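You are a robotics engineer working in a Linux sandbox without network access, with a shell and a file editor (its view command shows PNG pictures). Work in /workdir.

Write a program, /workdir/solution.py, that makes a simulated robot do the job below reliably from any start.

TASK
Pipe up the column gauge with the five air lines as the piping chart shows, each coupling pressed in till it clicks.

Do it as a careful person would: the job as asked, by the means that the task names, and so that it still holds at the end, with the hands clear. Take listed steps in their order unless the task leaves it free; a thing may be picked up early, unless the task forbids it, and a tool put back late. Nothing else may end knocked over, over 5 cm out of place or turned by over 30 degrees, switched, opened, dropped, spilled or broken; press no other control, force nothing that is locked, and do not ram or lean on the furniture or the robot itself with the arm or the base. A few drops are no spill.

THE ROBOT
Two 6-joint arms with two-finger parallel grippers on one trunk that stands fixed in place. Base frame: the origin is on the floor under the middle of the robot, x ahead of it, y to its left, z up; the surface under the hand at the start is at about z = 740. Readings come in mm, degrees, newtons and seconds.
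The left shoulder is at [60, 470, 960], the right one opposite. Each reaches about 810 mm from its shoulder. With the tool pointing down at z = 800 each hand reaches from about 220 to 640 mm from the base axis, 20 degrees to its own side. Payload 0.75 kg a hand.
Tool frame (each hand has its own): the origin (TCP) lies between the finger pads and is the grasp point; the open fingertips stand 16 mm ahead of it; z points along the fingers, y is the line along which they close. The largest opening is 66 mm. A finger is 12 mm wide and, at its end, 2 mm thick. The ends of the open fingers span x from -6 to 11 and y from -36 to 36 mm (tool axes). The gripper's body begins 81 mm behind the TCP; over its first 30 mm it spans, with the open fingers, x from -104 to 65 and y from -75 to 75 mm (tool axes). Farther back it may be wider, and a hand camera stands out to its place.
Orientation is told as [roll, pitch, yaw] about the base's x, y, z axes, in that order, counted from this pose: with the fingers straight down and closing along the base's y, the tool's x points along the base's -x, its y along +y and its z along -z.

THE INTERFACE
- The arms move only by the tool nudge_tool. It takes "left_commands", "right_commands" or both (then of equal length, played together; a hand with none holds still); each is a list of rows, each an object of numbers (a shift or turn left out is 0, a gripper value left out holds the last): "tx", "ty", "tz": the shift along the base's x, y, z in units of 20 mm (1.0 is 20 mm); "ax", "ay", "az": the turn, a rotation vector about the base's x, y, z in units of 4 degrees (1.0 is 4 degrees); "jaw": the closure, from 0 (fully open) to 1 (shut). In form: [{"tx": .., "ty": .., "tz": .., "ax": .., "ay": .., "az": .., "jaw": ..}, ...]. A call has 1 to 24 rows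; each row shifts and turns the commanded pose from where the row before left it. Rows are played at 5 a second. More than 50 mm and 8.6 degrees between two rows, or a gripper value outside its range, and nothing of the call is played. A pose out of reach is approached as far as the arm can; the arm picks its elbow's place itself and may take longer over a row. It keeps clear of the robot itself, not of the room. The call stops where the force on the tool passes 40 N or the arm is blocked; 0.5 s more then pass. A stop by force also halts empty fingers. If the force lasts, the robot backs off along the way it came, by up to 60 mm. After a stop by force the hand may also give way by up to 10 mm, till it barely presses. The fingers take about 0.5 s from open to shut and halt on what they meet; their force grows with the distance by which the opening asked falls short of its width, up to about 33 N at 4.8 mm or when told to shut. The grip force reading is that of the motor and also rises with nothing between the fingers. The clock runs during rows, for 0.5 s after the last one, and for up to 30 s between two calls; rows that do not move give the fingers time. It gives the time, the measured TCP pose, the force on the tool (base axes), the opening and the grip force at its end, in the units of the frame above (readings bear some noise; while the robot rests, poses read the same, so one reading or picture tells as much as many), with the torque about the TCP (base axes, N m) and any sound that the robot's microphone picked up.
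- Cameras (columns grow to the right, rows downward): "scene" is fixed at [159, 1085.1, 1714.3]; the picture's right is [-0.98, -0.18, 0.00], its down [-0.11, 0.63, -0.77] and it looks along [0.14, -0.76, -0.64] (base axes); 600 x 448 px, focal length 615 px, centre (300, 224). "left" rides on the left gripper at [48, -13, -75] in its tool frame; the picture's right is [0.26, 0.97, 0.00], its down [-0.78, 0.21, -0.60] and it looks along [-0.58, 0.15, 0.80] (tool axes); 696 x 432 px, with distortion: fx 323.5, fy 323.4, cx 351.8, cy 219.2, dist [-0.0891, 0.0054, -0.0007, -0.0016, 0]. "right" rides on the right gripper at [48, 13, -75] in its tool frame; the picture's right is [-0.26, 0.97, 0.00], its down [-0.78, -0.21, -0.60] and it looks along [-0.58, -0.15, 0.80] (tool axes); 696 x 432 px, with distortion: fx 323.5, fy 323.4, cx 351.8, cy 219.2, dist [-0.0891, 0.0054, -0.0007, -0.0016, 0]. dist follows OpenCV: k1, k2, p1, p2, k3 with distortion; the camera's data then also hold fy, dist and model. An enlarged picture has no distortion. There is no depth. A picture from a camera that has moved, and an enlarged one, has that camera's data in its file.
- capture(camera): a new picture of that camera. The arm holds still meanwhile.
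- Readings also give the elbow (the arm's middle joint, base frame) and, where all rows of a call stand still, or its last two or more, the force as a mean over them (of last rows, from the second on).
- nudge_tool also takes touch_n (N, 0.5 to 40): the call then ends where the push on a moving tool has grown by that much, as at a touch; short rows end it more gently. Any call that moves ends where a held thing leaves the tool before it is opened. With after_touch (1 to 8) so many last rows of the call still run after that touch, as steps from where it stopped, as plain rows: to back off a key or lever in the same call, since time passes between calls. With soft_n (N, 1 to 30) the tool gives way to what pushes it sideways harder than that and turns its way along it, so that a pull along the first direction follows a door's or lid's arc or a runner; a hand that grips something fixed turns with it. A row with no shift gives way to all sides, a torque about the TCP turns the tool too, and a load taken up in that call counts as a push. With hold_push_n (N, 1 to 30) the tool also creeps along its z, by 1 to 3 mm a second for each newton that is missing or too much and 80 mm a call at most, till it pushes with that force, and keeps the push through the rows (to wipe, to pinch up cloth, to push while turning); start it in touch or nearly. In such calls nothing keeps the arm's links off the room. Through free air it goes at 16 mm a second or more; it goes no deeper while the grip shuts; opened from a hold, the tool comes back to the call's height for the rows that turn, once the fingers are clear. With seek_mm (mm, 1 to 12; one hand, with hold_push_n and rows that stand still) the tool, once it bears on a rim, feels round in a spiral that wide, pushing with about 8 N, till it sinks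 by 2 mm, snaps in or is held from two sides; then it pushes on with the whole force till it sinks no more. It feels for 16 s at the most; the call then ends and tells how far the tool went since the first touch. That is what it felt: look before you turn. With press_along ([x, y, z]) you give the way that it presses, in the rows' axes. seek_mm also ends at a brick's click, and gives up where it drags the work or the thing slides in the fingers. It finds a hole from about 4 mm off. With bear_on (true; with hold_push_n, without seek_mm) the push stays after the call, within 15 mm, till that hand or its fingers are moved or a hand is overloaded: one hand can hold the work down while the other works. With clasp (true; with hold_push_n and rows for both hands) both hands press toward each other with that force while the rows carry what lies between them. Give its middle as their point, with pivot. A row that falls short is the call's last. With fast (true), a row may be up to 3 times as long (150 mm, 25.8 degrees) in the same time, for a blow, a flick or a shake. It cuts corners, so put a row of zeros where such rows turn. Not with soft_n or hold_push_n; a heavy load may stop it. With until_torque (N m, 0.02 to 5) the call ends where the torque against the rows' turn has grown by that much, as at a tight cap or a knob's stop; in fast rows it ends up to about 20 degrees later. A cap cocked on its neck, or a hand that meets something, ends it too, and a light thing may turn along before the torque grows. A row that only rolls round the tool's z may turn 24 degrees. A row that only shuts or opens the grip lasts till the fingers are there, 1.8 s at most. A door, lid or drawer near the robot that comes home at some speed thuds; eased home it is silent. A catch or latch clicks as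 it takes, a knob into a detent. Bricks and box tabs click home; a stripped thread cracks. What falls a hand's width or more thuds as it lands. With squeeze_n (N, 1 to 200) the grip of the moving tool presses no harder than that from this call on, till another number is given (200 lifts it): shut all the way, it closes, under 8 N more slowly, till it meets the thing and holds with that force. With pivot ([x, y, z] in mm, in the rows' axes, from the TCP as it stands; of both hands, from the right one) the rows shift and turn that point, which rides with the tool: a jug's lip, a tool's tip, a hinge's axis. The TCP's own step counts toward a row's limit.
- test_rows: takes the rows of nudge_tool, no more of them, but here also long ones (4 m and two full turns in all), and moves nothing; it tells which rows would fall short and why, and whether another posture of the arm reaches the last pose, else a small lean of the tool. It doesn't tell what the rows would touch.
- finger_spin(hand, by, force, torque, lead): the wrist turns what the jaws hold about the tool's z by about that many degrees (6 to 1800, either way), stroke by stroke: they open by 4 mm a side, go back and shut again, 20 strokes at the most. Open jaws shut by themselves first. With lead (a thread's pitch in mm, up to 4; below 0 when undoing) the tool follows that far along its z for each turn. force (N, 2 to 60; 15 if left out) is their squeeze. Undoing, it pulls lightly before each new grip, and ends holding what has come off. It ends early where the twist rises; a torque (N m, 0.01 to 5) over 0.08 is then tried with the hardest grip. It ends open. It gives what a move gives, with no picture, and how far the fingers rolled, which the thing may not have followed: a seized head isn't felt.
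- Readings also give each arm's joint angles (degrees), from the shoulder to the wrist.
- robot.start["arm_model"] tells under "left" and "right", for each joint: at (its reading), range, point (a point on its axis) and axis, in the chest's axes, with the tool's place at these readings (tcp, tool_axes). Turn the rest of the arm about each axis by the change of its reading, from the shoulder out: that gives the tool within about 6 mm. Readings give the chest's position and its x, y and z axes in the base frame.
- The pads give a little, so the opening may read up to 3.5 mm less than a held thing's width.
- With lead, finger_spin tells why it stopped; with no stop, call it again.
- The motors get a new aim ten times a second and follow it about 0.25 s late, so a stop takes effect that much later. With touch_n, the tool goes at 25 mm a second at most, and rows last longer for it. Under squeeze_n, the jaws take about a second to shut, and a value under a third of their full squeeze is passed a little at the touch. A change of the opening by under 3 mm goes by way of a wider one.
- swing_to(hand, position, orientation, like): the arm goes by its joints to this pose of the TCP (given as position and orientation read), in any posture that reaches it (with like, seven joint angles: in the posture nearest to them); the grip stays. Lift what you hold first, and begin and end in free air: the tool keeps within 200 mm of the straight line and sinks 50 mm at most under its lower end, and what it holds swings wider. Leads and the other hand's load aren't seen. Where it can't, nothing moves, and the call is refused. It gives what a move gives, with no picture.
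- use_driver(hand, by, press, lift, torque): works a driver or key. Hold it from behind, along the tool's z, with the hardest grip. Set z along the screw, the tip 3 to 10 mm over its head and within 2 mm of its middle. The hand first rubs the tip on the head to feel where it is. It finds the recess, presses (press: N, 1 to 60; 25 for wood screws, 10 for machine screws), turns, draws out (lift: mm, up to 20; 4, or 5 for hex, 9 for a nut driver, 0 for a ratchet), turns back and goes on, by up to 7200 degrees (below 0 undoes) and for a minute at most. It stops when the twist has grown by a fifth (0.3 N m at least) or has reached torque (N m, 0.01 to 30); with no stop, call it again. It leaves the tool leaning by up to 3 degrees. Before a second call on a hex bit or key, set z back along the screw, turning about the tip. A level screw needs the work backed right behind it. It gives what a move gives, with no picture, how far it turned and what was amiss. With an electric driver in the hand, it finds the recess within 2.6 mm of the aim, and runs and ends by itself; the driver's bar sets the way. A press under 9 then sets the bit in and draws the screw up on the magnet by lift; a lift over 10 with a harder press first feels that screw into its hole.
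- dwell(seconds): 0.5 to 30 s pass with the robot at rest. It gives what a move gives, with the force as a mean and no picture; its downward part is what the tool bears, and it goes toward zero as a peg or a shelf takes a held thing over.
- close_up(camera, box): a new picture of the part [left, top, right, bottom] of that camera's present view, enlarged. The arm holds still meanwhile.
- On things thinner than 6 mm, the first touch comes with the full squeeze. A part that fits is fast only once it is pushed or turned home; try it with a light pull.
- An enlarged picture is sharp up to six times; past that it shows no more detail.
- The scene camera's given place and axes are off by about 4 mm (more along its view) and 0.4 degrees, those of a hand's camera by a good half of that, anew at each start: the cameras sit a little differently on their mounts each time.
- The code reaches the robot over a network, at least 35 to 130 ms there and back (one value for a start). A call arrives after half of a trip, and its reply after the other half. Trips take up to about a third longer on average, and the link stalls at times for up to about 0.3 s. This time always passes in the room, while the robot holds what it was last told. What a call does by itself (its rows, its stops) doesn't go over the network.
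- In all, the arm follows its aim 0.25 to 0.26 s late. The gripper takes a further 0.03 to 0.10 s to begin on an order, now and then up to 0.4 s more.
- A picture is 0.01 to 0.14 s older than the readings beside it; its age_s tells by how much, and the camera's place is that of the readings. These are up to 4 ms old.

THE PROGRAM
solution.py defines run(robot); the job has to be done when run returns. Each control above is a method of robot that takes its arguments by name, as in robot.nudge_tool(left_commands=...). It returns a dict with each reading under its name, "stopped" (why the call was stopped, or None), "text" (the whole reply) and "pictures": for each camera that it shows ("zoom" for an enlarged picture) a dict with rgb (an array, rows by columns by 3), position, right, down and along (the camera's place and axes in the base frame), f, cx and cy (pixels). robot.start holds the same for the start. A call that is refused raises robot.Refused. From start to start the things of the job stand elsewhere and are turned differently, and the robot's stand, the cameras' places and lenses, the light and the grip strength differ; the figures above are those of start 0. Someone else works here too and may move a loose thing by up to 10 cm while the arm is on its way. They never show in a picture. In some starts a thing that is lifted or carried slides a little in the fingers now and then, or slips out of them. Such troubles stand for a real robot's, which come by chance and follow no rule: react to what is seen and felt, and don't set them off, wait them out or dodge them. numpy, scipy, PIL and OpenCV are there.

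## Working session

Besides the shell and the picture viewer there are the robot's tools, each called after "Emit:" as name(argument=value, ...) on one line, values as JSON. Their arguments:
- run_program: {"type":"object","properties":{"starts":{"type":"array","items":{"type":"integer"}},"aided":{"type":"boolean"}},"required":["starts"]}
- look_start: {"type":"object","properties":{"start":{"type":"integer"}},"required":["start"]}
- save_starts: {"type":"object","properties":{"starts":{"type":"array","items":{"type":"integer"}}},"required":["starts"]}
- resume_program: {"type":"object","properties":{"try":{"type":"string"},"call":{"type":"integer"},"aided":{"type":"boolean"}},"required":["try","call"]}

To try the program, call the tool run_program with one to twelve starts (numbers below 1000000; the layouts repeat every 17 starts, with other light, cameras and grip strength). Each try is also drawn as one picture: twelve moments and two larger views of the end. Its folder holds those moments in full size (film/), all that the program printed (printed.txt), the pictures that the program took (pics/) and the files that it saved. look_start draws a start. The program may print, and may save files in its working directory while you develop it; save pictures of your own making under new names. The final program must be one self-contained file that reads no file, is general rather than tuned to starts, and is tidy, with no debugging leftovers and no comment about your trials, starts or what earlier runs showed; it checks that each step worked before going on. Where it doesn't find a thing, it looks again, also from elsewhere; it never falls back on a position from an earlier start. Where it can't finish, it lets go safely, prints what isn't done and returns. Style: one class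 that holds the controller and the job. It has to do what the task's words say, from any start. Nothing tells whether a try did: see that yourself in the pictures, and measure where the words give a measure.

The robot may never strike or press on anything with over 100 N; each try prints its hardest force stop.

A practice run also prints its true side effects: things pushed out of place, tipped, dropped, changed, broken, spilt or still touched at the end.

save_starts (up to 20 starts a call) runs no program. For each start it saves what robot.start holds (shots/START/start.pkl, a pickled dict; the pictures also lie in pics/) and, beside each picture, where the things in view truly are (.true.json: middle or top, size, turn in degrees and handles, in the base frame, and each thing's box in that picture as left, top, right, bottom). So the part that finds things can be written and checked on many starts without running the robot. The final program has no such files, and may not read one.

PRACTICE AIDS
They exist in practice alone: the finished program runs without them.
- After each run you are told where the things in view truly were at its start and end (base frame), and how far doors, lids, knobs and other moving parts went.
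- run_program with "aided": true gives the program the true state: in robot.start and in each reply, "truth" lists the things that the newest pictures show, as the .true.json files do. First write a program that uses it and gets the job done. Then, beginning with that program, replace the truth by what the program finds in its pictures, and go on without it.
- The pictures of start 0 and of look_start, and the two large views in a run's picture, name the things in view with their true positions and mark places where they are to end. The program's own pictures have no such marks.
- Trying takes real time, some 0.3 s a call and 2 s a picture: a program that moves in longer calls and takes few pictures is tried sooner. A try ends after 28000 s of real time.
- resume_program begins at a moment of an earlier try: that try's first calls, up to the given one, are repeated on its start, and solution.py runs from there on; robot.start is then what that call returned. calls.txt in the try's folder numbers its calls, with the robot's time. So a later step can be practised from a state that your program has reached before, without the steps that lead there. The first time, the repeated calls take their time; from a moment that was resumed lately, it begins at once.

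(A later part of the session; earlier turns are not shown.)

```bash
cd /workdir && sed -n 381,730p src/c_job.py
```

```text
        crowding = 80 if end.clearance < 5 else 40 * ramp(end.clearance, 13, 8)
        return crowding + 20 * len(misses) + 15 * misses.count(hand) + 120 * max(0.55 - end.score, 0)

    def depth(self, colour):
        """Lines are taken from the top of the heap, so that none drags another along."""
        return 40 * min(sum(lower == colour for _, lower in self.crossings), 2)

    def hindrance(self, colour, port, far):
        """How much the hose would be in the way afterwards: slack on the table, or a loop across free ports."""
        if len(self.free_ports(colour)) == 1:
            right, left = sorted(PORTS[name] for name in CHART[colour])
            return 18 * sum(right < PORTS[name] < left for name in PORTS if name not in self.seated)
        slack = LINE_LENGTH[colour] - norm((far.p - self.port(port))[:2]) if far else 0
        return 10 + 0.25 * max(slack - 130, 0) + 0.03 * max(-PORTS[port], 0)

    def plugging_steps(self, hand, end, plugs):
        grip, free = self.plan_grip(hand, end.p, end.yaw), self.free_ports(end.colour)
        far = next((other for other in self.loose[end.colour] if other is not end), None)
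        for port in free:
            if not grip or not plugs[hand, port]:
                continue
            cost, drag = 0, None
            if len(free) == 2:
                far_port = free[1 - free.index(port)]
                cost, drag = self.plan_drag(hand, far, port, far_port, plugs) if far else (60, None)
                cost += 25 * bool(far and (end.p - far.p) @ (self.port(port) - self.port(far_port)) < 0)
            cost += self.trouble(hand, end) + grip.cost + 0.5 * plugs[hand, port].cost
            cost += 15 * sum(miss[0] == port for miss in self.missed_ports)
            rank = self.depth(end.colour) + self.hindrance(end.colour, port, far)
            yield SimpleNamespace(cost=cost, rank=rank, hand=hand, end=end, grip=grip, port=port, plug=plugs[hand, port], drag=drag)

    def moving_steps(self, hand, end, plugs):
        awkward = self.misses_at(end) or end.clearance < 11
        grip = self.plan_grip(hand, end.p, end.yaw, (0, 18, GRIP_LEAN) if awkward else (GRIP_LEAN, 18, 0))
        if grip:
            cost, spot = self.plan_lay_down(hand, end, grip.lean, plugs)
            cost = 50 + 0.7 * self.trouble(hand, end) + grip.cost + 0.5 * cost
            yield SimpleNamespace(cost=cost, rank=0.5 * self.depth(end.colour), hand=hand, end=end, grip=grip, port=None, spot=spot)

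    def choose(self):
        """The next step: plug a coupling if one lies well, else move one to a better place."""
        plugs = {(hand, port): self.plan_plug(hand, port) for hand in SIDE for port in PORTS}
        steps = [step for end in self.ends() for hand in SIDE for step in self.plugging_steps(hand, end, plugs)]
        if not any(step.cost < 60 for step in steps):
            steps += [step for end in self.ends() for hand in SIDE for step in self.moving_steps(hand, end, plugs)]
        dbg_steps(self, steps)  #D
        return min((step for step in steps if step.cost < np.inf), key=lambda step: step.cost + step.rank, default=None)

    # ------------------------------------------------------------------------------------------ handling

    def locate_lying(self, hand, end):
        """Find a coupling anew, from over the place where it was seen; None if it is gone."""
        view = self.picture_of(hand, end.p + 67 * STAR[[0, 1, 3, 4]])
        top = top_view(view, end.p[2])
        found = [other for other in find_couplings(top, end.colour) if norm(other.p - end.p) < 65]
        if not found:
            dbg_top(self, top, found, save=True)  #D
            return None
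        best = max(found, key=lambda other: other.score - 0.003 * norm(other.p - end.p))
        dbg("   lying %.2f" % best.score, best.p - end.p)  #D
        return best if fit_lying(view, best, range(-14, 15, 7), 3) or best.score > 0.5 else None

    def hover(self, hand, end, grip):
        """Bring the open fingers close over a lying coupling. Gives the tool's pose for gripping it, or None."""
        for _ in range(3):
            over = grip_point(end.p, end.yaw + grip.skew, grip.lean)
            if not self.travel(hand, np.r_[over[:2], CARRY_Z - 20], end.yaw + grip.skew, grip.lean, opening=FULL_OPENING):
                return None
            planned, end = end, self.locate_lying(hand, end)
            if end and norm((end.p - planned.p)[:2]) < 35 and abs(wrap(end.yaw - planned.yaw)) < 20:
                break
            grip = end and self.plan_grip(hand, end.p, end.yaw, (grip.lean,))
            if not grip:
                return None
        tcp, axes = grip_point(end.p, end.yaw + grip.skew, grip.lean), tool_axes(end.yaw + grip.skew, grip.lean)
        self.move(hand, tcp + 55 * UP, axes, opening=LOOK_OPENING)
        if not self.come_down(hand, tcp, axes, (35, 22), within=2.5):
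            return None
        fit_lying(self.picture_of(hand, end.p + 34 * STAR[[0, 1, 3, 4]]), end, (-4, 0, 4), 8)
        return grip_point(end.p, end.yaw + grip.skew, grip.lean), tool_axes(end.yaw + grip.skew, grip.lean)

    def pick(self, hand, end, grip):
        """Grip a lying coupling, sliding the fingers down close beside it, and lift it. True if it is held."""
        goal = self.hover(hand, end, grip)
        if not goal:
            return False
        tcp, axes = goal
        self.move(hand, tcp + 18 * UP, axes, opening=PICK_OPENING, rest=1)
        if not self.come_down(hand, tcp, axes, (13, 8), within=1.2, touch_n=15):
            return False
        self.set_fingers(hand, SNUG_OPENING)
        for touch in (6, 11):
            self.move(hand, tcp - 5 * UP, axes, step=5, touch_n=touch)
            dbg("   touch", self.pose(hand)[0] - tcp, self.reading["stopped"] is not None, self.reading[hand + "_contact_force"])  #D
            if self.pose(hand)[0][2] < tcp[2] + 3:
                break
        if self.pose(hand)[0][2] > tcp[2] + 7:
            return False
        self.set_fingers(hand, 0)
        dbg("   width", self.opening(hand))  #D
        lifted = self.holds(hand) and self.rise(hand, step=15) and self.holds(hand)
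        if not lifted: dbg("   then", self.opening(hand))  #D
        return lifted

    def lay_down(self, hand, spot, lean, tether):
        tcp = grip_point(spot.p, spot.yaw, lean)
        if self.travel(hand, tcp + (CARRY_Z - tcp[2]) * UP, spot.yaw, lean, tether, step=30):
            self.move(hand, tcp + 25 * UP, tool_axes(spot.yaw, lean), step=20)
            self.move(hand, tcp - 10 * UP, step=5, touch_n=6)

    def measure_held(self, hand):
        """See how the coupling sits in the fingers. False if it can't be pressed in like that."""
        tcp, axes = self.pose(hand)
        nominal, middle = NOMINAL_HOLD[1], np.array([0, 0, 11.6])
        frame = np.r_[middle + 31 * nominal[:, 2] + 9 * STAR, middle - 4 * nominal[:, 2] + 7 * STAR]
        view = self.picture_of(hand, tcp + frame @ axes.T)
        swivels = [view.axes @ nominal @ turn([0, swivel, 0]) for swivel in range(-18, 19, 6)]
        groups = [[(view.tcp + view.axes @ [0, 0, z] + GRIP_BACK * R[:, 2], R) for R in swivels] for z in range(5, 18, 3)]
        fit = fit_coupling(view, groups, 7)
        self.held = (fit.p - view.tcp) @ view.axes, view.axes.T @ fit.R
        dbg("   held %.2f" % fit.share, self.held[0], turn_of(self.held[1]))  #D
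        return fit.share > 0.5 and norm(turn_of(nominal.T @ self.held[1])) < 18

    def nose(self):
        """The tip of the held coupling, in the tool frame."""
        return self.held[0] + HALF_LENGTH * self.held[1][:, 2]

    def locate_port(self, hand, place, leaning, span):
        """Look at a port's nut. Gives where the nose has to go and how the camera sees level things lean, or None."""
        tcp, axes = self.pose(hand)
        points = place - 3 * UP + (10 + span) * STAR
        if span < 8:
            points = np.r_[points, tcp + axes @ self.held[0] + 5 * STAR]
        view = self.picture_of(hand, points)
        if span < 8:
            before = view.tcp + view.axes @ self.held[0], view.axes @ self.held[1]
            fit = fit_outline(view, coupling_outline, before, (1, 1, 1, 2, 2, 0.01))
            dbg("   drift %.2f" % fit.share, (fit.p - before[0]) @ view.axes, turn_of(before[1].T @ fit.R))  #D
            if fit.share > 0.45:
                self.held = (fit.p - view.tcp) @ view.axes, view.axes.T @ fit.R
            elif not self.measure_held(hand):
                return None
        nut = fit_nut(view, place, leaning @ self.row_axes, span)
        dbg("   nut %.2f" % nut.share, nut.p - place, turn_of(nut.R))  #D
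        if nut.share < 0.55 or norm(nut.p - place) > 1.3 * span + 5:
            return None
        leaning = nut.R @ self.row_axes.T
        tip = view.tcp + view.axes @ self.nose()
        return tip + (nut.p - tip) @ leaning, leaning

    def aim(self, hand, place, leaning):
        """The tool's pose with the nose's tip at a place and the coupling upright."""
        axes = self.pose(hand)[1]
        axes = turn(np.degrees(np.cross(axes @ self.held[1][:, 2], -leaning[:, 2]))) @ axes
        return place - axes @ self.nose(), axes

    def line_up(self, hand, port, plan, tether=None):
        over = self.port(port) - plan.ahead * self.row_axes[:, 0] + 80 * UP
        return self.travel(hand, over, plan.yaw, GRIP_LEAN - 90, tether, step=30)

    def sight_port(self, hand, port, plan, span):
        """Look for a port's nut, from up to three sides, near where this hand found the nearest other port."""
        known = self.port_offsets[hand]
        place = self.port(port) + (known[min(known, key=lambda other: abs(PORTS[other] - PORTS[port]))] if known else 0)
        frame = np.array([level(plan.yaw), level(plan.yaw + 90), UP]).T
        for stand in ((18 + span, 16, 24), (18 + span, -16, 24), (span, 0, 30)):
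            if not self.move(hand, *self.aim(hand, place + frame @ stand, np.eye(3)), step=25, rest=2):
                return None
            seen = self.locate_port(hand, place, np.eye(3), span)
            if seen:
                dbg("   port off", seen[0] - self.port(port), seen[0] - place)  #D
                return seen
        return None

    def align(self, hand, ports):
        """Learn how far off the hand is in the posture for pressing, at a port that can't be taken for another."""
        for port in ports:
            plan = self.plan_plug(hand, port)
            dbg("ALIGN", hand, port, plan)  #D
            seen = plan and self.line_up(hand, port, plan) and self.sight_port(hand, port, plan, 35)
            if seen:
                self.port_offsets[hand][port] = seen[0] - self.port(port)
            if plan:
                self.line_up(hand, port, plan)
            if seen:
                return

    def plug(self, hand, port, plan, tether):
        """Carry the held coupling to a port, coming from the front, and press it in. True once it has clicked."""
        seen = (self.line_up(hand, port, plan, tether) and self.holds(hand) and self.measure_held(hand)
                and self.sight_port(hand, port, plan, 15))
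        for sweep in (None, None, ((18, 15), (-28, 15)), ((-15, 22), (-15, -22))):
            if seen and sweep:
                self.sweep(hand, *seen, sweep)
            if not (seen and self.come_down(hand, *self.aim(hand, *seen), (18, 11), within=2.5) and self.holds(hand)):
                return False
            seen = self.locate_port(hand, *seen, 5) or self.sight_port(hand, port, plan, 15)
            if not seen:
                return False
            mouth, axes = self.aim(hand, *seen)
            collar = mouth + (axes @ (self.nose() - FINGER_CORNER)) @ seen[1] + 34 * UP - 2 * level(plan.yaw)
            self.clicked = False
            self.insert(hand, mouth, axes)
            if not self.clicked and self.in_socket(hand, seen[0]):
                self.push_home(hand, collar, axes)
                if not self.clicked:
                    self.unlatched.append(port)
            if self.clicked or port in self.unlatched:
                self.port_offsets[hand][port] = seen[0] - self.port(port)
                return True
            self.move(hand, mouth + 15 * UP, step=6)
            if not (self.holds(hand) and self.measure_held(hand)):
                return False
        return False

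    def sweep(self, hand, place, leaning, stroke):
        """Draw the nose past the nut, to push off a hose that may lie on it."""
        start, stop = (place + self.row_axes[:, :2] @ offset for offset in stroke)
        for goal in (start + 16 * UP, start + 5 * UP, start - UP, stop - UP, stop + 18 * UP):
            self.move(hand, *self.aim(hand, goal, leaning), step=10)
        dbg("   swept", stroke)  #D

    def insert(self, hand, mouth, axes):
        """Lower the nose into the socket in small steps, feeling round for it if need be, and press it in."""
        def sunk():
            return mouth[2] - self.pose(hand)[0][2]

        self.come_down(hand, mouth, axes, (7, 4))
        force = idle = self.felt(hand)
        for _ in range(10):
            if self.clicked or sunk() > 5.5 or force[2] > idle[2] + 7:
                break
            aside = (mouth - self.pose(hand)[0]) * [1, 1, 0] * (sunk() < 0 and force[2] < idle[2] + 2.5)
            force = self.felt(hand, row_of(aside - 2 * UP, 0 * UP))
            dbg("      in", self.pose(hand)[0] - mouth, force - idle)  #D
        if sunk() < 4.5 and not self.clicked:
            self.call("nudge_tool", **{hand + "_commands": [{}] * 3}, press_along=[0, 0, -1], hold_push_n=9, seek_mm=4)
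            force = self.felt(hand)
            dbg("   seek", self.clicked, self.pose(hand)[0] - mouth, force)  #D
        self.press(hand, self.nose(), force, idle, GRIP_PUSH if sunk() > 4.5 else 0, 16 - sunk())

    def press(self, hand, point, force, idle, hardest, deepest):
        """Press down ever harder, with no force sideways, till it clicks; then ease off."""
        start = self.pose(hand)[0]
        for _ in range(16):
            went = self.pose(hand)[0] - start
            if self.clicked or force[2] > hardest or -went[2] > deepest or norm(went[:2]) > 5:
                break
            force = self.bear(hand, point, force, np.r_[idle[:2] / 2, force[2] + 4])
            dbg("      pr", self.pose(hand)[0] - start, force)  #D
        dbg("   press", self.clicked, _, self.pose(hand)[0] - start, force)  #D
        for _ in range(3):
            if norm(force - idle) > 5:
                force = self.bear(hand, point, force, idle)

    def in_socket(self, hand, place):
        self.measure_held(hand)
        tcp, axes = self.pose(hand)
        tip = tcp + axes @ self.nose() - place
        dbg("   socket", tip)  #D
        return norm(tip[:2]) < 7 and tip[2] < -3.5

    def push_home(self, hand, collar, axes):
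        """Push on the back of the collar, with a finger on each side of the hose; this can't slide as a grip does."""
        for hardest in (24, 28, 32):
            self.set_fingers(hand, 22)
            self.move(hand, collar + 12 * UP, axes, step=10)
            self.come_down(hand, collar, axes, (7,))
            self.set_fingers(hand, HOSE_OPENING)
            self.come_down(hand, collar, axes, (3,))
            force = idle = self.felt(hand)
            for _ in range(8):
                miss = collar - self.pose(hand)[0]
                if self.clicked or force[2] > idle[2] + 5 or miss[2] > 6:
                    break
                force = self.felt(hand, row_of(miss * [0.5, 0.5, 0] - 2.5 * UP, 0 * UP))
            dbg("   top", self.pose(hand)[0] - collar, force)  #D
            self.press(hand, FINGER_CORNER, force, idle, hardest, 10)
            if self.clicked:
                return

    def let_go(self, hand):
        """Open the fingers and draw them back along their length, out from under any hose."""
        self.set_fingers(hand, 30)
        axes = self.pose(hand)[1]
        self.shift(hand, -45 * axes[:, 2], step=15)
        self.shift(hand, -45 * axes[:, 2], step=25)
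        self.rise(hand)

    def put_back(self, hand, end):
        """Lay a coupling that couldn't be plugged on the table again."""
        self.rise(hand, TABLE_Z + 115)
        ahead = self.from_row(self.pose(hand)[0])[0]
        self.shift(hand, -self.row_axes[:, 0] * max(ahead + 100, 0), step=25)
        if self.holds(hand):
            plugs = {(h, port): self.plan_plug(h, port) for h in SIDE for port in CHART[end.colour]}
            spot = self.plan_lay_down(hand, end, GRIP_LEAN, plugs)[1] or end
            self.lay_down(hand, spot, GRIP_LEAN, self.tether(end.colour))

    def carry_out(self, step):
        hand, end, tether = step.hand, step.end, self.tether(step.end.colour)
        self.park(OTHER[hand])
        if not self.pick(hand, end, step.grip):
            dbg("  PICK FAILED")  #D
            self.missed_grips.append((end.colour, end.p, hand))
        elif step.port is None:
            self.lay_down(hand, step.spot, step.grip.lean, tether)
        else:
            if step.drag:
                self.travel(hand, step.drag.p, step.drag.yaw, 0, step=25)
            if self.holds(hand) and self.plug(hand, step.port, step.plug, tether):
                self.seated[step.port] = end.colour
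            else:
                dbg("  PLUG FAILED", self.opening(hand))  #D
                dbg_scene(self, self.port(step.port))  #D
                self.missed_ports.append((step.port, hand, step.plug.yaw))
                self.put_back(hand, end)
        self.let_go(hand)

    # ------------------------------------------------------------------------------------------ the job

    def run(self):
        if self.find_ports():
            for hand, ports in LONE_PORTS.items():
                self.park(OTHER[hand])
                self.align(hand, ports)
            fruitless = 0
            while len(self.seated) < len(PORTS) and fruitless < 7:
                done = len(self.seated)
                self.survey(fruitless)
                step = self.choose()
                if step:
                    self.carry_out(step)
                fruitless = 0 if len(self.seated) > done else fruitless + 1
        for hand in SIDE:
            self.park(hand)
        for colour in filter(self.free_ports, CHART):
            print(f"Not done: the {colour} line is not in port {' or '.join(self.free_ports(colour))}.")
        for port in self.unlatched:
            print(f"Not done: the coupling in port {port} did not click.")


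def run(robot):
    GaugePiper(robot).run()
```

```bash
cd /workdir && cat src/d_dev.py build.sh rep.py st.py fp.py ed.py; ./build.sh
```

```text
# ---- development only ----
import pickle, time, traceback
np.set_printoptions(precision=1, suppress=True, linewidth=200)
DEV = SimpleNamespace(n=0, pic=0, truth={}, me=None, tops=[], t0=time.time(), states=[])
def dbg(*a):
    with open('log.txt', 'a') as f: print(*[('%.1f' % x if isinstance(x, float) else x) for x in a], file=f)
def dbg_call(me, name, args, reply):
    DEV.n += 1; DEV.me = me
    if reply.get('truth') is not None and name in ('close_up', 'capture'): DEV.seen = reply['truth']; DEV.all = getattr(DEV, 'all', []) + reply['truth']
    s = reply.get('stopped')
    if s and 'touch_n' not in args and 'seek_mm' not in args: dbg('   STOP call', DEV.n, s[:110])
    if 'out of reach' in reply.get('text', ''): dbg('   REACH call', DEV.n, [l for l in reply['text'].split('\n') if 'out of reach' in l][0][:120])
    if reply.get('heard') and reply['heard'] != 'snap': dbg('   HEARD call', DEV.n, reply['heard'])
def dbg_fit(view, fit):
    pixels, good = fit.pixels, fit.good
    if getattr(view, 'im', None) is None: view.im = view.rgb[..., ::-1].copy()
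    for u, g in zip(pixels, good): cv2.circle(view.im, (int(np.clip(u[0], -99, 999) * 16), int(np.clip(u[1], -99, 999) * 16)), 14, (0, 255, 0) if g else (0, 0, 255), -1, cv2.LINE_AA, 4)
    cv2.putText(view.im, str(DEV.n), (5, 22), 0, .7, (255, 0, 255), 2)
    cv2.imwrite('fit%03d.jpg' % DEV.n, view.im)
def dbg_top(me, top, found, save=False):
    if save: cv2.imwrite('lost%03d.jpg' % DEV.n, top.rgb[::-1, ::-1, ::-1].astype(np.uint8))
    else: DEV.tops.append(top)
def dbg_survey(me, whole, tops):
    im = whole.rgb[::-1, ::-1, ::-1].astype(np.uint8).copy(); lo = whole.corner; px = lambda p: (int(1239 - p[1] + lo[1]), int(289 - p[0] + lo[0])); out = []
    for c, ends in me.loose.items():
        for e in ends:
            cv2.line(im, px(e.p + 24 * level(e.yaw)), px(e.p + 45 * level(e.yaw)), (255, 0, 255), 1); cv2.putText(im, '%s%.1f/%.0f' % (c[:3], e.score, e.clearance), px(e.p + [-22, 30, 0]), 0, .4, (255, 0, 255), 1)
            T = [t['centre'] for t in getattr(DEV, 'all', []) if t['name'] == c + ' coupling']
            out.append('%s(%.0f,%.0f,%.0f s%.2f c%.0f%s)' % (c[:3], *e.p[:2], e.yaw, e.score, e.clearance, ' e%.0f' % min(norm(e.p - t) for t in T) if T else ''))
    DEV.all = []
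    cv2.putText(im, str(DEV.n), (5, 22), 0, .7, (255, 0, 255), 2); cv2.imwrite('map%03d.jpg' % DEV.n, im)
    dbg('SURVEY call', DEV.n, 't=%.0f real %.0f' % (me.reading['clock'], time.time() - DEV.t0), *out, *['%s>%s' % (a[:3], b[:3]) for a, b in me.crossings])
    pickle.dump({k: v for k, v in me.__dict__.items() if k not in ('robot', 'reading')}, open('state%03d.pkl' % DEV.n, 'wb'))
def dbg_steps(me, steps):
    for s in sorted(steps, key=lambda s: s.cost + s.rank)[:1]:
        dbg('STEP', s.hand, s.end.colour, s.end.p[:2], '->', s.port or (s.spot and (s.spot.p[:2], round(s.spot.yaw))), 'cost', float(s.cost), 'rank', s.rank, 'lean', s.grip.lean, 'skew', s.grip.skew,
            *(('az', float(wrap(s.plug.yaw - 180)), 'ahead', s.plug.ahead, 'drag', s.drag and s.drag.p[:2]) if s.port else ()))
def dbg_scene(me, X, half=130):
    v = DEV.scene; u = project(v, X); w = min(v.f[0] * half / ((X - v.p) @ v.R[:, 2]), 299); h = w * 448 / 600; u = np.clip(u, [w, h], [600 - w, 448 - h])
    r = me.call('close_up', camera='scene', box=[float(b) for b in (u[0] - w, u[1] - h, u[0] + w, u[1] + h)]); cv2.imwrite('scene%03d.jpg' % DEV.n, r['pictures']['zoom']['rgb'][..., ::-1])
def run(robot):
    DEV.scene = make_view(robot.start['pictures']['scene'])
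    me = GaugePiper(robot)
    try:
        me.run()
        me.survey()
        dbg('RESULT', len(me.seated), 'misses', len(me.missed_grips), len(me.missed_ports)); print('RESULT', len(me.seated), 'misses', len(me.missed_grips), len(me.missed_ports))
    except Exception: dbg(traceback.format_exc()); print(traceback.format_exc())
#!/bin/bash
cd /workdir
if [ "$1" = final ]; then cat src/a_geometry.py src/b_vision.py src/c_job.py | grep -v '#D$' > solution.py
else cat src/a_geometry.py src/b_vision.py src/c_job.py src/d_dev.py $1 > solution.py; fi
python3 -m py_compile solution.py && wc -l solution.py
import sys,glob,re
def steps(run):
    out=[]; cur=None; n=0
    for l in open(run+'/log.txt'):
        if l.startswith('SURVEY'): n=int(l.split()[2]); cur=None
        elif l.startswith('STEP'): cur=[n,l.strip()]; out.append(cur)
        elif cur is not None: cur.append(l.strip())
    return out
def short(l): return re.sub(r'\[ ','[',re.sub(r' +',' ',l))
if __name__=='__main__':
    pat=sys.argv[1]; key=sys.argv[2]; tail=int(sys.argv[3]) if len(sys.argv)>3 else 2
    for run in sorted(glob.glob('runs/%s*'%pat) if '_' not in pat else ['runs/'+pat]):
        for s in steps(run):
            k=[i for i,l in enumerate(s[1:],1) if key in l]
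            if k:
                w=s[1].split(); i=k[0]
                print(run.split('start')[1],s[0],w[1][0],w[2][:3],short(re.search(r'-> (.*?) cost',s[1]).group(1))[:5],'|',' | '.join(short(l)[:70] for l in s[max(2,i-tail):i+(key not in('PICK FAILED',))]))
import sys; from rep import *
run=sys.argv[1]
for s in steps('runs/'+run):
    if str(s[0]) in sys.argv[2:]:
        print(run[-2:],s[0],short(s[1])[5:110]); print('   ',' | '.join(short(l)[:100] for l in s[2:] if not l.startswith(('down miss','lying')) or '-a' in sys.argv))
import sys,glob,cv2
from mont import mont
# fp.py cols scale run:first:last ...
ims=[]
for a in sys.argv[3:]:
    run,lo,hi=a.split(':')
    fs=[f for p in ('fit','scene','lost') for f in glob.glob('runs/%s/%s*.jpg'%(run.replace('s','_start'),p))]
    num=lambda f:int(''.join(c for c in f.split('/')[-1] if c.isdigit()))
    for f in sorted(fs,key=num):
        if int(lo)<=num(f)<=int(hi):
            im=cv2.resize(cv2.imread(f),(696,432)); cv2.putText(im,'%s %d'%(run,num(f)),(300,425),0,1,(255,0,255),2); ims.append(im)
print(len(ims)); mont(ims,'v/m.jpg',int(sys.argv[1]),float(sys.argv[2]))
def sub(path, old, new, count=1):
    s=open(path).read(); assert old in s, old[:60]; open(path,'w').write(s.replace(old,new,count))
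def between(path, a, b, new):
    s=open(path).read(); i=s.index(a); j=s.index(b,i); open(path,'w').write(s[:i]+new+s[j:])
A,B,C,D='src/a_geometry.py','src/b_vision.py','src/c_job.py','src/d_dev.py'
1335 solution.py
```

Emit:
run_program(starts=[0,1,2,3,4,5,6,7,8,9,11,12], aided=true)

```text
start 0: the program ran to its end; ended at 1030 s after 872 calls; force stops 0; side effects: none; picture: runs/020_start0/film.png
truly, at the start (base frame, mm): black air line middle [349.0, 240.0, 743.0]; black coupling middle [378.0, 409.0, 747.0], turned -12.0 degrees; black coupling middle [321.0, 71.0, 747.0], turned -12.0 degrees; blue air line middle [350.0, -181.0, 743.0]; blue coupling middle [328.0, -2.0, 747.0], turned 10.0 degrees; blue coupling middle [378.0, -359.0, 747.0], turned 2.0 degrees; yellow air line middle [421.0, -67.0, 742.0]; yellow coupling middle [441.0, 213.0, 747.0], turned -6.0 degrees; yellow coupling middle [411.0, -346.0, 747.0], turned -10.0 degrees; red air line middle [349.0, 23.0, 743.0]; red coupling middle [362.0, 234.0, 747.0], turned -7.0 degrees; red coupling middle [320.0, -185.0, 747.0], turned -99.0 degrees; green air line middle [439.0, 55.0, 744.0]; green coupling middle [482.0, 293.0, 747.0], turned -9.0 degrees; green coupling middle [280.0, -1.0, 747.0], turned 141.0 degrees
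truly, at the end (base frame, mm): black air line middle [573.0, 350.0, 866.0]; black coupling middle [540.0, 400.0, 789.0], turned 20.0 degrees; black coupling middle [540.0, 285.0, 789.0], turned 179.0 degrees; blue air line middle [561.0, 151.0, 877.0]; blue coupling middle [540.0, 230.0, 789.0], turned 2.0 degrees; blue coupling middle [540.0, 100.0, 789.0], turned 143.0 degrees; yellow air line middle [540.0, -139.0, 831.0]; yellow coupling middle [540.0, 40.0, 789.0], turned -4.0 degrees; yellow coupling middle [540.0, -285.0, 789.0], turned 176.0 degrees; red air line middle [572.0, -123.0, 886.0]; red coupling middle [540.0, -20.0, 789.0], turned -12.0 degrees; red coupling middle [540.0, -195.0, 789.0], turned 157.0 degrees; green air line middle [586.0, -257.0, 838.0]; green coupling middle [540.0, -80.0, 789.0], turned -23.0 degrees; green coupling middle [540.0, -375.0, 789.0], turned 164.0 degrees
RESULT 10 misses 0 0

start 1: the program ran to its end; ended at 951 s after 816 calls; force stops 0; side effects: none; picture: runs/020_start1/film.png
truly, at the start (base frame, mm): black air line middle [364.0, 326.0, 744.0]; black coupling middle [377.0, 497.0, 747.0], turned -5.0 degrees; black coupling middle [335.0, 158.0, 747.0], turned -27.0 degrees; blue air line middle [323.0, 1.0, 743.0]; blue coupling middle [289.0, 179.0, 747.0], turned 9.0 degrees; blue coupling middle [357.0, -177.0, 747.0], turned 9.0 degrees; yellow air line middle [432.0, 27.0, 742.0]; yellow coupling middle [468.0, 306.0, 747.0], turned -12.0 degrees; yellow coupling middle [397.0, -252.0, 747.0], turned -12.0 degrees; red air line middle [416.0, 214.0, 744.0]; red coupling middle [452.0, 422.0, 747.0], turned -14.0 degrees; red coupling middle [358.0, 12.0, 747.0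], turned -61.0 degrees; green air line middle [380.0, 174.0, 742.0]; green coupling middle [331.0, 439.0, 747.0], turned 3.0 degrees; green coupling middle [405.0, -95.0, 747.0], turned 0.0 degrees
truly, at the end (base frame, mm): black air line middle [560.0, 444.0, 877.0]; black coupling middle [540.0, 500.0, 789.0], turned -28.0 degrees; black coupling middle [540.0, 385.0, 789.0], turned -161.0 degrees; blue air line middle [569.0, 247.0, 870.0]; blue coupling middle [540.0, 330.0, 789.0], turned 18.0 degrees; blue coupling middle [540.0, 200.0, 790.0], turned 161.0 degrees; yellow air line middle [537.0, -22.0, 801.0]; yellow coupling middle [540.0, 140.0, 789.0], turned 8.0 degrees; red air line middle [385.0, 54.0, 778.0]; red coupling middle [540.0, 80.0, 789.0], turned 5.0 degrees; red coupling middle [221.0, 54.0, 677.0], turned 85.0 degrees; green air line middle [522.0, -80.0, 821.0]; green coupling middle [540.0, -275.0, 789.0], turned -99.0 degrees
Not done: the red line is not in port BORE.
RESULT 9 misses 2 0

start 2: the program ran to its end; ended at 1043 s after 889 calls; force stops 0; side effects: none; picture: runs/020_start2/film.png
truly, at the start (base frame, mm): black air line middle [363.0, 237.0, 743.0]; black coupling middle [394.0, 406.0, 747.0], turned -19.0 degrees; black coupling middle [331.0, 69.0, 747.0], turned -15.0 degrees; blue air line middle [377.0, -252.0, 743.0]; blue coupling middle [382.0, -70.0, 747.0], turned -3.0 degrees; blue coupling middle [373.0, -433.0, 747.0], turned -3.0 degrees; yellow air line middle [359.0, -6.0, 742.0]; yellow coupling middle [399.0, 273.0, 747.0], turned -15.0 degrees; yellow coupling middle [319.0, -284.0, 747.0], turned -14.0 degrees; red air line middle [321.0, 178.0, 743.0];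 red coupling middle [338.0, 389.0, 747.0], turned -6.0 degrees; red coupling middle [304.0, -32.0, 747.0], turned -6.0 degrees; green air line middle [370.0, -6.0, 744.0]; green coupling middle [357.0, 264.0, 747.0], turned -82.0 degrees; green coupling middle [359.0, -277.0, 747.0], turned -5.0 degrees
truly, at the end (base frame, mm): black air line middle [494.0, 312.0, 812.0]; black coupling middle [490.0, 285.0, 790.0], turned 5.0 degrees; black coupling middle [490.0, 400.0, 789.0], turned -90.0 degrees; blue air line middle [497.0, 165.0, 885.0]; blue coupling middle [490.0, 230.0, 792.0], turned -4.0 degrees; blue coupling middle [490.0, 100.0, 789.0], turned -149.0 degrees; yellow air line middle [502.0, -113.0, 822.0]; yellow coupling middle [490.0, 40.0, 789.0], turned 1.0 degrees; red air line middle [334.0, -37.0, 784.0]; red coupling middle [490.0, -20.0, 789.0], turned -1.0 degrees; red coupling middle [175.0, -27.0, 678.0], turned 85.0 degrees; green air line middle [535.0, -212.0, 830.0]; green coupling middle [490.0, -80.0, 789.0], turned 5.0 degrees; green coupling middle [490.0, -375.0, 789.0], turned 152.0 degrees
Not done: the red line is not in port BORE.
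Not done: the coupling in port B did not click.
RESULT 9 misses 0 0

start 3: the program ran to its end; ended at 1193 s after 971 calls; force stops 0; side effects: none; picture: runs/020_start3/film.png
truly, at the start (base frame, mm): black air line middle [414.0, 229.0, 743.0]; black coupling middle [453.0, 395.0, 747.0], turned -15.0 degrees; black coupling middle [375.0, 62.0, 747.0], turned -16.0 degrees; blue air line middle [427.0, -252.0, 743.0]; blue coupling middle [480.0, -79.0, 747.0], turned -19.0 degrees; blue coupling middle [371.0, -425.0, 747.0], turned -26.0 degrees; yellow air line middle [509.0, -159.0, 742.0]; yellow coupling middle [517.0, 122.0, 747.0], turned -4.0 degrees; yellow coupling middle [500.0, -441.0, 747.0], turned -4.0 degrees; red air line middle [419.0, -29.0, 743.0]; red coupling middle [428.0, 182.0, 747.0], turned -2.0 degrees; red coupling middle [391.0, -237.0, 747.0], turned -16.0 degrees; green air line middle [448.0, -51.0, 743.0]; green coupling middle [468.0, 220.0, 747.0], turned -5.0 degrees; green coupling middle [430.0, -321.0, 747.0], turned -8.0 degrees
truly, at the end (base frame, mm): black air line middle [614.0, 249.0, 874.0]; black coupling middle [590.0, 300.0, 789.0], turned 44.0 degrees; black coupling middle [590.0, 185.0, 789.0], turned -173.0 degrees; blue air line middle [409.0, -307.0, 743.0]; blue coupling middle [449.0, -130.0, 747.0], turned -16.0 degrees; blue coupling middle [378.0, -486.0, 747.0], turned 173.0 degrees; yellow air line middle [584.0, -241.0, 813.0]; yellow coupling middle [590.0, -60.0, 789.0], turned 2.0 degrees; yellow coupling middle [590.0, -385.0, 789.0], turned 158.0 degrees; red air line middle [628.0, -200.0, 884.0]; red coupling middle [590.0, -120.0, 789.0], turned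 31.0 degrees; red coupling middle [590.0, -295.0, 789.0], turned 166.0 degrees; green air line middle [586.0, -324.0, 799.0]; green coupling middle [590.0, -180.0, 789.0], turned -4.0 degrees; green coupling middle [590.0, -475.0, 789.0], turned 146.0 degrees
Not done: the blue line is not in port B or AIR.
RESULT 8 misses 3 0

start 4: the program ran to its end; ended at 908 s after 737 calls; force stops 0; side effects: none; picture: runs/020_start4/film.png
truly, at the start (base frame, mm): black air line middle [385.0, 362.0, 743.0]; black coupling middle [408.0, 532.0, 747.0], turned -10.0 degrees; black coupling middle [363.0, 192.0, 747.0], turned -10.0 degrees; blue air line middle [409.0, -147.0, 743.0]; blue coupling middle [382.0, 33.0, 747.0], turned 2.0 degrees; blue coupling middle [431.0, -327.0, 747.0], turned -1.0 degrees; yellow air line middle [497.0, 90.0, 742.0]; yellow coupling middle [507.0, 372.0, 747.0], turned -5.0 degrees; yellow coupling middle [488.0, -191.0, 747.0], turned -4.0 degrees; red air line middle [414.0, 46.0, 743.0]; red coupling middle [418.0, 256.0, 747.0], turned -8.0 degrees; red coupling middle [382.0, -159.0, 747.0], turned -108.0 degrees; green air line middle [447.0, 51.0, 742.0]; green coupling middle [464.0, 322.0, 747.0], turned -4.0 degrees; green coupling middle [430.0, -220.0, 747.0], turned -3.0 degrees
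truly, at the end (base frame, mm): black air line middle [609.0, 402.0, 875.0]; black coupling middle [589.0, 450.0, 789.0], turned 59.0 degrees; black coupling middle [590.0, 335.0, 789.0], turned -163.0 degrees; blue air line middle [616.0, 201.0, 875.0]; blue coupling middle [590.0, 280.0, 790.0], turned 14.0 degrees; blue coupling middle [590.0, 150.0, 790.0], turned 150.0 degrees; yellow air line middle [587.0, -42.0, 811.0]; yellow coupling middle [590.0, 90.0, 789.0], turned -3.0 degrees; yellow coupling middle [590.0, -235.0, 789.0], turned -99.0 degrees; red air line middle [619.0, -71.0, 887.0]; red coupling middle [590.0, 30.0, 789.0], turned -8.0 degrees; red coupling middle [590.0, -145.0, 789.0], turned -179.0 degrees; green air line middle [551.0, -172.0, 808.0]; green coupling middle [590.0, -30.0, 789.0], turned -28.0 degrees; green coupling middle [590.0, -325.0, 789.0], turned 17.0 degrees
RESULT 10 misses 0 0

start 5: the program ran to its end; ended at 1109 s after 961 calls; force stops 0; side effects: none; picture: runs/020_start5/film.png
truly, at the start (base frame, mm): black air line middle [346.0, 295.0, 743.0]; black coupling middle [369.0, 465.0, 747.0], turned -7.0 degrees; black coupling middle [325.0, 124.0, 747.0], turned -6.0 degrees; blue air line middle [307.0, -182.0, 743.0]; blue coupling middle [323.0, -2.0, 747.0], turned -11.0 degrees; blue coupling middle [292.0, -363.0, 747.0], turned -9.0 degrees; yellow air line middle [450.0, -27.0, 742.0]; yellow coupling middle [468.0, 254.0, 747.0], turned -6.0 degrees; yellow coupling middle [432.0, -308.0, 747.0], turned -6.0 degrees; red air line middle [329.0, -86.0, 745.0]; red coupling middle [346.0, 29.0, 747.0], turned -84.0 degrees; red coupling middle [376.0, -252.0, 747.0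], turned 171.0 degrees; green air line middle [404.0, 59.0, 744.0]; green coupling middle [433.0, 328.0, 747.0], turned -7.0 degrees; green coupling middle [414.0, -207.0, 747.0], turned -154.0 degrees
truly, at the end (base frame, mm): black air line middle [557.0, 349.0, 877.0]; black coupling middle [540.0, 400.0, 789.0], turned 29.0 degrees; black coupling middle [540.0, 285.0, 789.0], turned -167.0 degrees; blue air line middle [573.0, 158.0, 871.0]; blue coupling middle [540.0, 230.0, 789.0], turned 43.0 degrees; blue coupling middle [540.0, 100.0, 789.0], turned -175.0 degrees; yellow air line middle [596.0, -145.0, 869.0]; yellow coupling middle [540.0, 40.0, 789.0], turned 7.0 degrees; yellow coupling middle [540.0, -285.0, 789.0], turned -165.0 degrees; red air line middle [535.0, -147.0, 802.0]; red coupling middle [540.0, -20.0, 789.0], turned -172.0 degrees; red coupling middle [540.0, -195.0, 789.0], turned 139.0 degrees; green air line middle [548.0, -248.0, 826.0]; green coupling middle [540.0, -80.0, 789.0], turned -58.0 degrees; green coupling middle [540.0, -375.0, 790.0], turned -140.0 degrees
RESULT 10 misses 0 0

start 6: the program ran to its end; ended at 952 s after 796 calls; force stops 0; side effects: none; picture: runs/020_start6/film.png
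truly, at the start (base frame, mm): black air line middle [354.0, 313.0, 743.0]; black coupling middle [342.0, 484.0, 747.0], turned 2.0 degrees; black coupling middle [367.0, 142.0, 747.0], turned 2.0 degrees; blue air line middle [433.0, -286.0, 745.0]; blue coupling middle [538.0, -141.0, 747.0], turned -51.0 degrees; blue coupling middle [357.0, -450.0, 747.0], turned -20.0 degrees; yellow air line middle [466.0, -1.0, 742.0]; yellow coupling middle [496.0, 280.0, 747.0], turned -4.0 degrees; yellow coupling middle [447.0, -282.0, 747.0], turned 7.0 degrees; red air line middle [410.0, 41.0, 743.0]; red coupling middle [421.0, 252.0, 747.0], turned -4.0 degrees; red coupling middle [398.0, -170.0, 747.0], turned -4.0 degrees; green air line middle [437.0, 118.0, 742.0]; green coupling middle [437.0, 389.0, 747.0], turned -3.0 degrees; green coupling middle [437.0, -154.0, 747.0], turned -3.0 degrees
truly, at the end (base frame, mm): black air line middle [610.0, 401.0, 876.0]; black coupling middle [590.0, 450.0, 789.0], turned 57.0 degrees; black coupling middle [590.0, 335.0, 789.0], turned -163.0 degrees; blue air line middle [584.0, 250.0, 806.0]; blue coupling middle [590.0, 150.0, 789.0], turned 126.0 degrees; blue coupling middle [590.0, 280.0, 789.0], turned -15.0 degrees; yellow air line middle [600.0, -90.0, 823.0]; yellow coupling middle [590.0, 90.0, 789.0], turned 2.0 degrees; yellow coupling middle [590.0, -235.0, 789.0], turned 168.0 degrees; red air line middle [629.0, -72.0, 882.0]; red coupling middle [590.0, 30.0, 789.0], turned -8.0 degrees; red coupling middle [590.0, -145.0, 789.0], turned 144.0 degrees; green air line middle [637.0, -210.0, 858.0]; green coupling middle [590.0, -30.0, 789.0], turned -24.0 degrees; green coupling middle [590.0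, -325.0, 790.0], turned 162.0 degrees
RESULT 10 misses 1 0

start 7: the program ran to its end; ended at 1039 s after 862 calls; force stops 0; side effects: none; picture: runs/020_start7/film.png
truly, at the start (base frame, mm): black air line middle [315.0, 355.0, 743.0]; black coupling middle [365.0, 518.0, 747.0], turned -19.0 degrees; black coupling middle [264.0, 191.0, 747.0], turned -20.0 degrees; blue air line middle [370.0, -323.0, 743.0]; blue coupling middle [383.0, -142.0, 747.0], turned -3.0 degrees; blue coupling middle [358.0, -504.0, 747.0], turned -5.0 degrees; yellow air line middle [374.0, -54.0, 744.0]; yellow coupling middle [299.0, 212.0, 747.0], turned 26.0 degrees; yellow coupling middle [382.0, -334.0, 747.0], turned -179.0 degrees; red air line middle [381.0, 98.0, 744.0]; red coupling middle [405.0, 303.0, 747.0], turned -14.0 degrees; red coupling middle [429.0, -103.0, 747.0], turned 20.0 degrees; green air line middle [316.0, -47.0, 742.0]; green coupling middle [328.0, 224.0, 747.0], turned -4.0 degrees; green coupling middle [305.0, -319.0, 747.0], turned -5.0 degrees
truly, at the end (base frame, mm): black air line middle [518.0, 352.0, 870.0]; black coupling middle [490.0, 400.0, 789.0], turned 68.0 degrees; black coupling middle [490.0, 285.0, 789.0], turned -171.0 degrees; blue air line middle [481.0, 118.0, 822.0]; blue coupling middle [490.0, 230.0, 790.0], turned -27.0 degrees; blue coupling middle [490.0, 100.0, 789.0], turned -150.0 degrees; yellow air line middle [479.0, -96.0, 789.0]; yellow coupling middle [490.0, 40.0, 789.0], turned 93.0 degrees; yellow coupling middle [490.0, -285.0, 789.0], turned -152.0 degrees; red air line middle [481.0, -64.0, 811.0]; red coupling middle [490.0, -20.0, 789.0], turned -57.0 degrees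; red coupling middle [490.0, -195.0, 789.0], turned -25.0 degrees; green air line middle [533.0, -223.0, 832.0]; green coupling middle [490.0, -80.0, 789.0], turned 3.0 degrees; green coupling middle [490.0, -375.0, 789.0], turned 154.0 degrees
RESULT 10 misses 0 0

start 8: the program ran to its end; ended at 1032 s after 810 calls; force stops 0; side effects: none; picture: runs/020_start8/film.png
truly, at the start (base frame, mm): black air line middle [304.0, 216.0, 744.0]; black coupling middle [318.0, 387.0, 747.0], turned -5.0 degrees; black coupling middle [272.0, 49.0, 747.0], turned -109.0 degrees; blue air line middle [331.0, -295.0, 743.0]; blue coupling middle [316.0, -114.0, 747.0], turned 2.0 degrees; blue coupling middle [345.0, -476.0, 747.0], turned 2.0 degrees; yellow air line middle [474.0, 50.0, 742.0]; yellow coupling middle [481.0, 331.0, 747.0], turned -4.0 degrees; yellow coupling middle [467.0, -232.0, 747.0], turned -4.0 degrees; red air line middle [316.0, -52.0, 743.0]; red coupling middle [293.0, 158.0, 747.0], turned 22.0 degrees; red coupling middle [341.0, -262.0, 747.0], turned 8.0 degrees; green air line middle [411.0, 59.0, 742.0]; green coupling middle [422.0, 330.0, 747.0], turned -5.0 degrees; green coupling middle [401.0, -213.0, 747.0], turned -5.0 degrees
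truly, at the end (base frame, mm): black air line middle [561.0, 352.0, 874.0]; black coupling middle [539.0, 400.0, 789.0], turned 27.0 degrees; black coupling middle [540.0, 285.0, 789.0], turned -172.0 degrees; blue air line middle [567.0, 154.0, 875.0]; blue coupling middle [540.0, 230.0, 789.0], turned 10.0 degrees; blue coupling middle [540.0, 100.0, 789.0], turned -180.0 degrees; yellow air line middle [542.0, -114.0, 832.0]; yellow coupling middle [540.0, 40.0, 789.0], turned 62.0 degrees; yellow coupling middle [540.0, -285.0, 789.0], turned 167.0 degrees; red air line middle [574.0, -121.0, 883.0]; red coupling middle [540.0, -20.0, 789.0], turned -6.0 degrees; red coupling middle [540.0, -195.0, 789.0], turned 142.0 degrees; green air line middle [549.0, -253.0, 817.0]; green coupling middle [540.0, -80.0, 790.0], turned -28.0 degrees; green coupling middle [540.0, -375.0, 789.0], turned 163.0 degrees
RESULT 10 misses 0 0

start 9: the program ran to its end; ended at 1216 s after 1013 calls; force stops 0; side effects: none; picture: runs/020_start9/film.png
truly, at the start (base frame, mm): black air line middle [334.0, 140.0, 743.0]; black coupling middle [343.0, 311.0, 747.0], turned -5.0 degrees; black coupling middle [334.0, -32.0, 747.0], turned 1.0 degrees; blue air line middle [392.0, -306.0, 745.0]; blue coupling middle [326.0, -138.0, 747.0], turned -69.0 degrees; blue coupling middle [466.0, -471.0, 747.0], turned 20.0 degrees; yellow air line middle [452.0, -38.0, 742.0]; yellow coupling middle [458.0, 244.0, 747.0], turned -4.0 degrees; yellow coupling middle [445.0, -319.0, 747.0], turned -4.0 degrees; red air line middle [366.0, -110.0, 744.0]; red coupling middle [440.0, 81.0, 747.0], turned 2.0 degrees; red coupling middle [347.0, -319.0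, 747.0], turned 1.0 degrees; green air line middle [385.0, -72.0, 742.0]; green coupling middle [391.0, 199.0, 747.0], turned -4.0 degrees; green coupling middle [368.0, -341.0, 747.0], turned -7.0 degrees
truly, at the end (base frame, mm): black air line middle [559.0, 248.0, 876.0]; black coupling middle [540.0, 300.0, 789.0], turned 13.0 degrees; black coupling middle [540.0, 185.0, 789.0], turned -175.0 degrees; blue air line middle [520.0, 40.0, 802.0]; blue coupling middle [540.0, 130.0, 789.0], turned 33.0 degrees; blue coupling middle [540.0, 0.0, 789.0], turned -178.0 degrees; yellow air line middle [521.0, -173.0, 796.0]; yellow coupling middle [540.0, -60.0, 789.0], turned 29.0 degrees; yellow coupling middle [540.0, -385.0, 789.0], turned 161.0 degrees; red air line middle [524.0, -192.0, 798.0]; red coupling middle [540.0, -120.0, 790.0], turned 59.0 degrees; red coupling middle [540.0, -295.0, 789.0], turned 177.0 degrees; green air line middle [533.0, -281.0, 807.0]; green coupling middle [540.0, -180.0, 788.0], turned 173.0 degrees; green coupling middle [540.0, -475.0, 789.0], turned 140.0 degrees
RESULT 10 misses 1 2

start 11: the program ran to its end; ended at 1262 s after 1077 calls; force stops 0; side effects: none; picture: runs/020_start11/film.png
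truly, at the start (base frame, mm): black air line middle [432.0, 253.0, 743.0]; black coupling middle [443.0, 425.0, 747.0], turned -6.0 degrees; black coupling middle [421.0, 82.0, 747.0], turned -6.0 degrees; blue air line middle [383.0, -253.0, 744.0]; blue coupling middle [320.0, -83.0, 747.0], turned -77.0 degrees; blue coupling middle [447.0, -422.0, 747.0], turned 17.0 degrees; yellow air line middle [450.0, -11.0, 742.0]; yellow coupling middle [448.0, 270.0, 747.0], turned -2.0 degrees; yellow coupling middle [452.0, -293.0, 747.0], turned -2.0 degrees; red air line middle [347.0, -43.0, 743.0]; red coupling middle [351.0, 169.0, 747.0], turned -5.0 degrees; red coupling middle [327.0, -252.0, 747.0], turned -6.0 degrees; green air line middle [377.0, 14.0, 743.0]; green coupling middle [385.0, 286.0, 747.0], turned -4.0 degrees; green coupling middle [366.0, -257.0, 747.0], turned -155.0 degrees
truly, at the end (base frame, mm): black air line middle [564.0, 298.0, 873.0]; black coupling middle [540.0, 350.0, 789.0], turned 71.0 degrees; black coupling middle [540.0, 235.0, 789.0], turned 150.0 degrees; blue air line middle [538.0, 87.0, 817.0]; blue coupling middle [540.0, 180.0, 789.0], turned -156.0 degrees; blue coupling middle [454.0, -32.0, 748.0], turned -25.0 degrees; yellow air line middle [553.0, -189.0, 808.0]; yellow coupling middle [540.0, -10.0, 789.0], turned 29.0 degrees; yellow coupling middle [540.0, -335.0, 789.0], turned 90.0 degrees; red air line middle [510.0, -170.0, 790.0]; red coupling middle [540.0, -70.0, 789.0], turned -25.0 degrees; red coupling middle [540.0, -245.0, 792.0], turned 94.0 degrees; green air line middle [619.0, -285.0, 847.0]; green coupling middle [540.0, -130.0, 789.0], turned 2.0 degrees; green coupling middle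 [540.0, -425.0, 790.0], turned 148.0 degrees
Not done: the blue line is not in port AIR.
Not done: the coupling in port BORE did not click.
RESULT 9 misses 0 2

start 12: the program ran to its end; ended at 1191 s after 1023 calls; force stops 0; side effects: none; picture: runs/020_start12/film.png
truly, at the start (base frame, mm): black air line middle [286.0, 245.0, 743.0]; black coupling middle [284.0, 417.0, 747.0], turned -2.0 degrees; black coupling middle [288.0, 74.0, 747.0], turned -2.0 degrees; blue air line middle [405.0, -182.0, 745.0]; blue coupling middle [449.0, -8.0, 747.0], turned 166.0 degrees; blue coupling middle [386.0, -362.0, 747.0], turned -6.0 degrees; yellow air line middle [458.0, -18.0, 742.0]; yellow coupling middle [472.0, 263.0, 747.0], turned -5.0 degrees; yellow coupling middle [445.0, -299.0, 747.0], turned -5.0 degrees; red air line middle [399.0, 126.0, 744.0]; red coupling middle [351.0, 331.0, 747.0], turned 6.0 degrees; red coupling middle [436.0, -79.0, 747.0], turned -178.0 degrees; green air line middle [392.0, 25.0, 742.0]; green coupling middle [430.0, 293.0, 747.0], turned -8.0 degrees; green coupling middle [354.0, -243.0, 747.0], turned -14.0 degrees
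truly, at the end (base frame, mm): black air line middle [537.0, 307.0, 813.0]; black coupling middle [540.0, 285.0, 789.0], turned 6.0 degrees; black coupling middle [540.0, 400.0, 789.0], turned -154.0 degrees; blue air line middle [569.0, 145.0, 815.0]; blue coupling middle [540.0, 230.0, 789.0], turned -147.0 degrees; blue coupling middle [540.0, 100.0, 790.0], turned -62.0 degrees; yellow air line middle [600.0, -153.0, 830.0]; yellow coupling middle [540.0, 40.0, 789.0], turned 6.0 degrees; yellow coupling middle [540.0, -285.0, 789.0], turned 91.0 degrees; red air line middle [445.0, 11.0, 750.0]; red coupling middle [357.0, -159.0, 747.0], turned 176.0 degrees; red coupling middle [563.0, 111.0, 779.0], turned -104.0 degrees; green air line middle [540.0, -221.0, 801.0]; green coupling middle [540.0, -80.0, 789.0], turned 6.0 degrees; green coupling middle [540.0, -375.0, 790.0], turned 162.0 degrees
Not done: the red line is not in port 2 or BORE.
RESULT 8 misses 2 1
```

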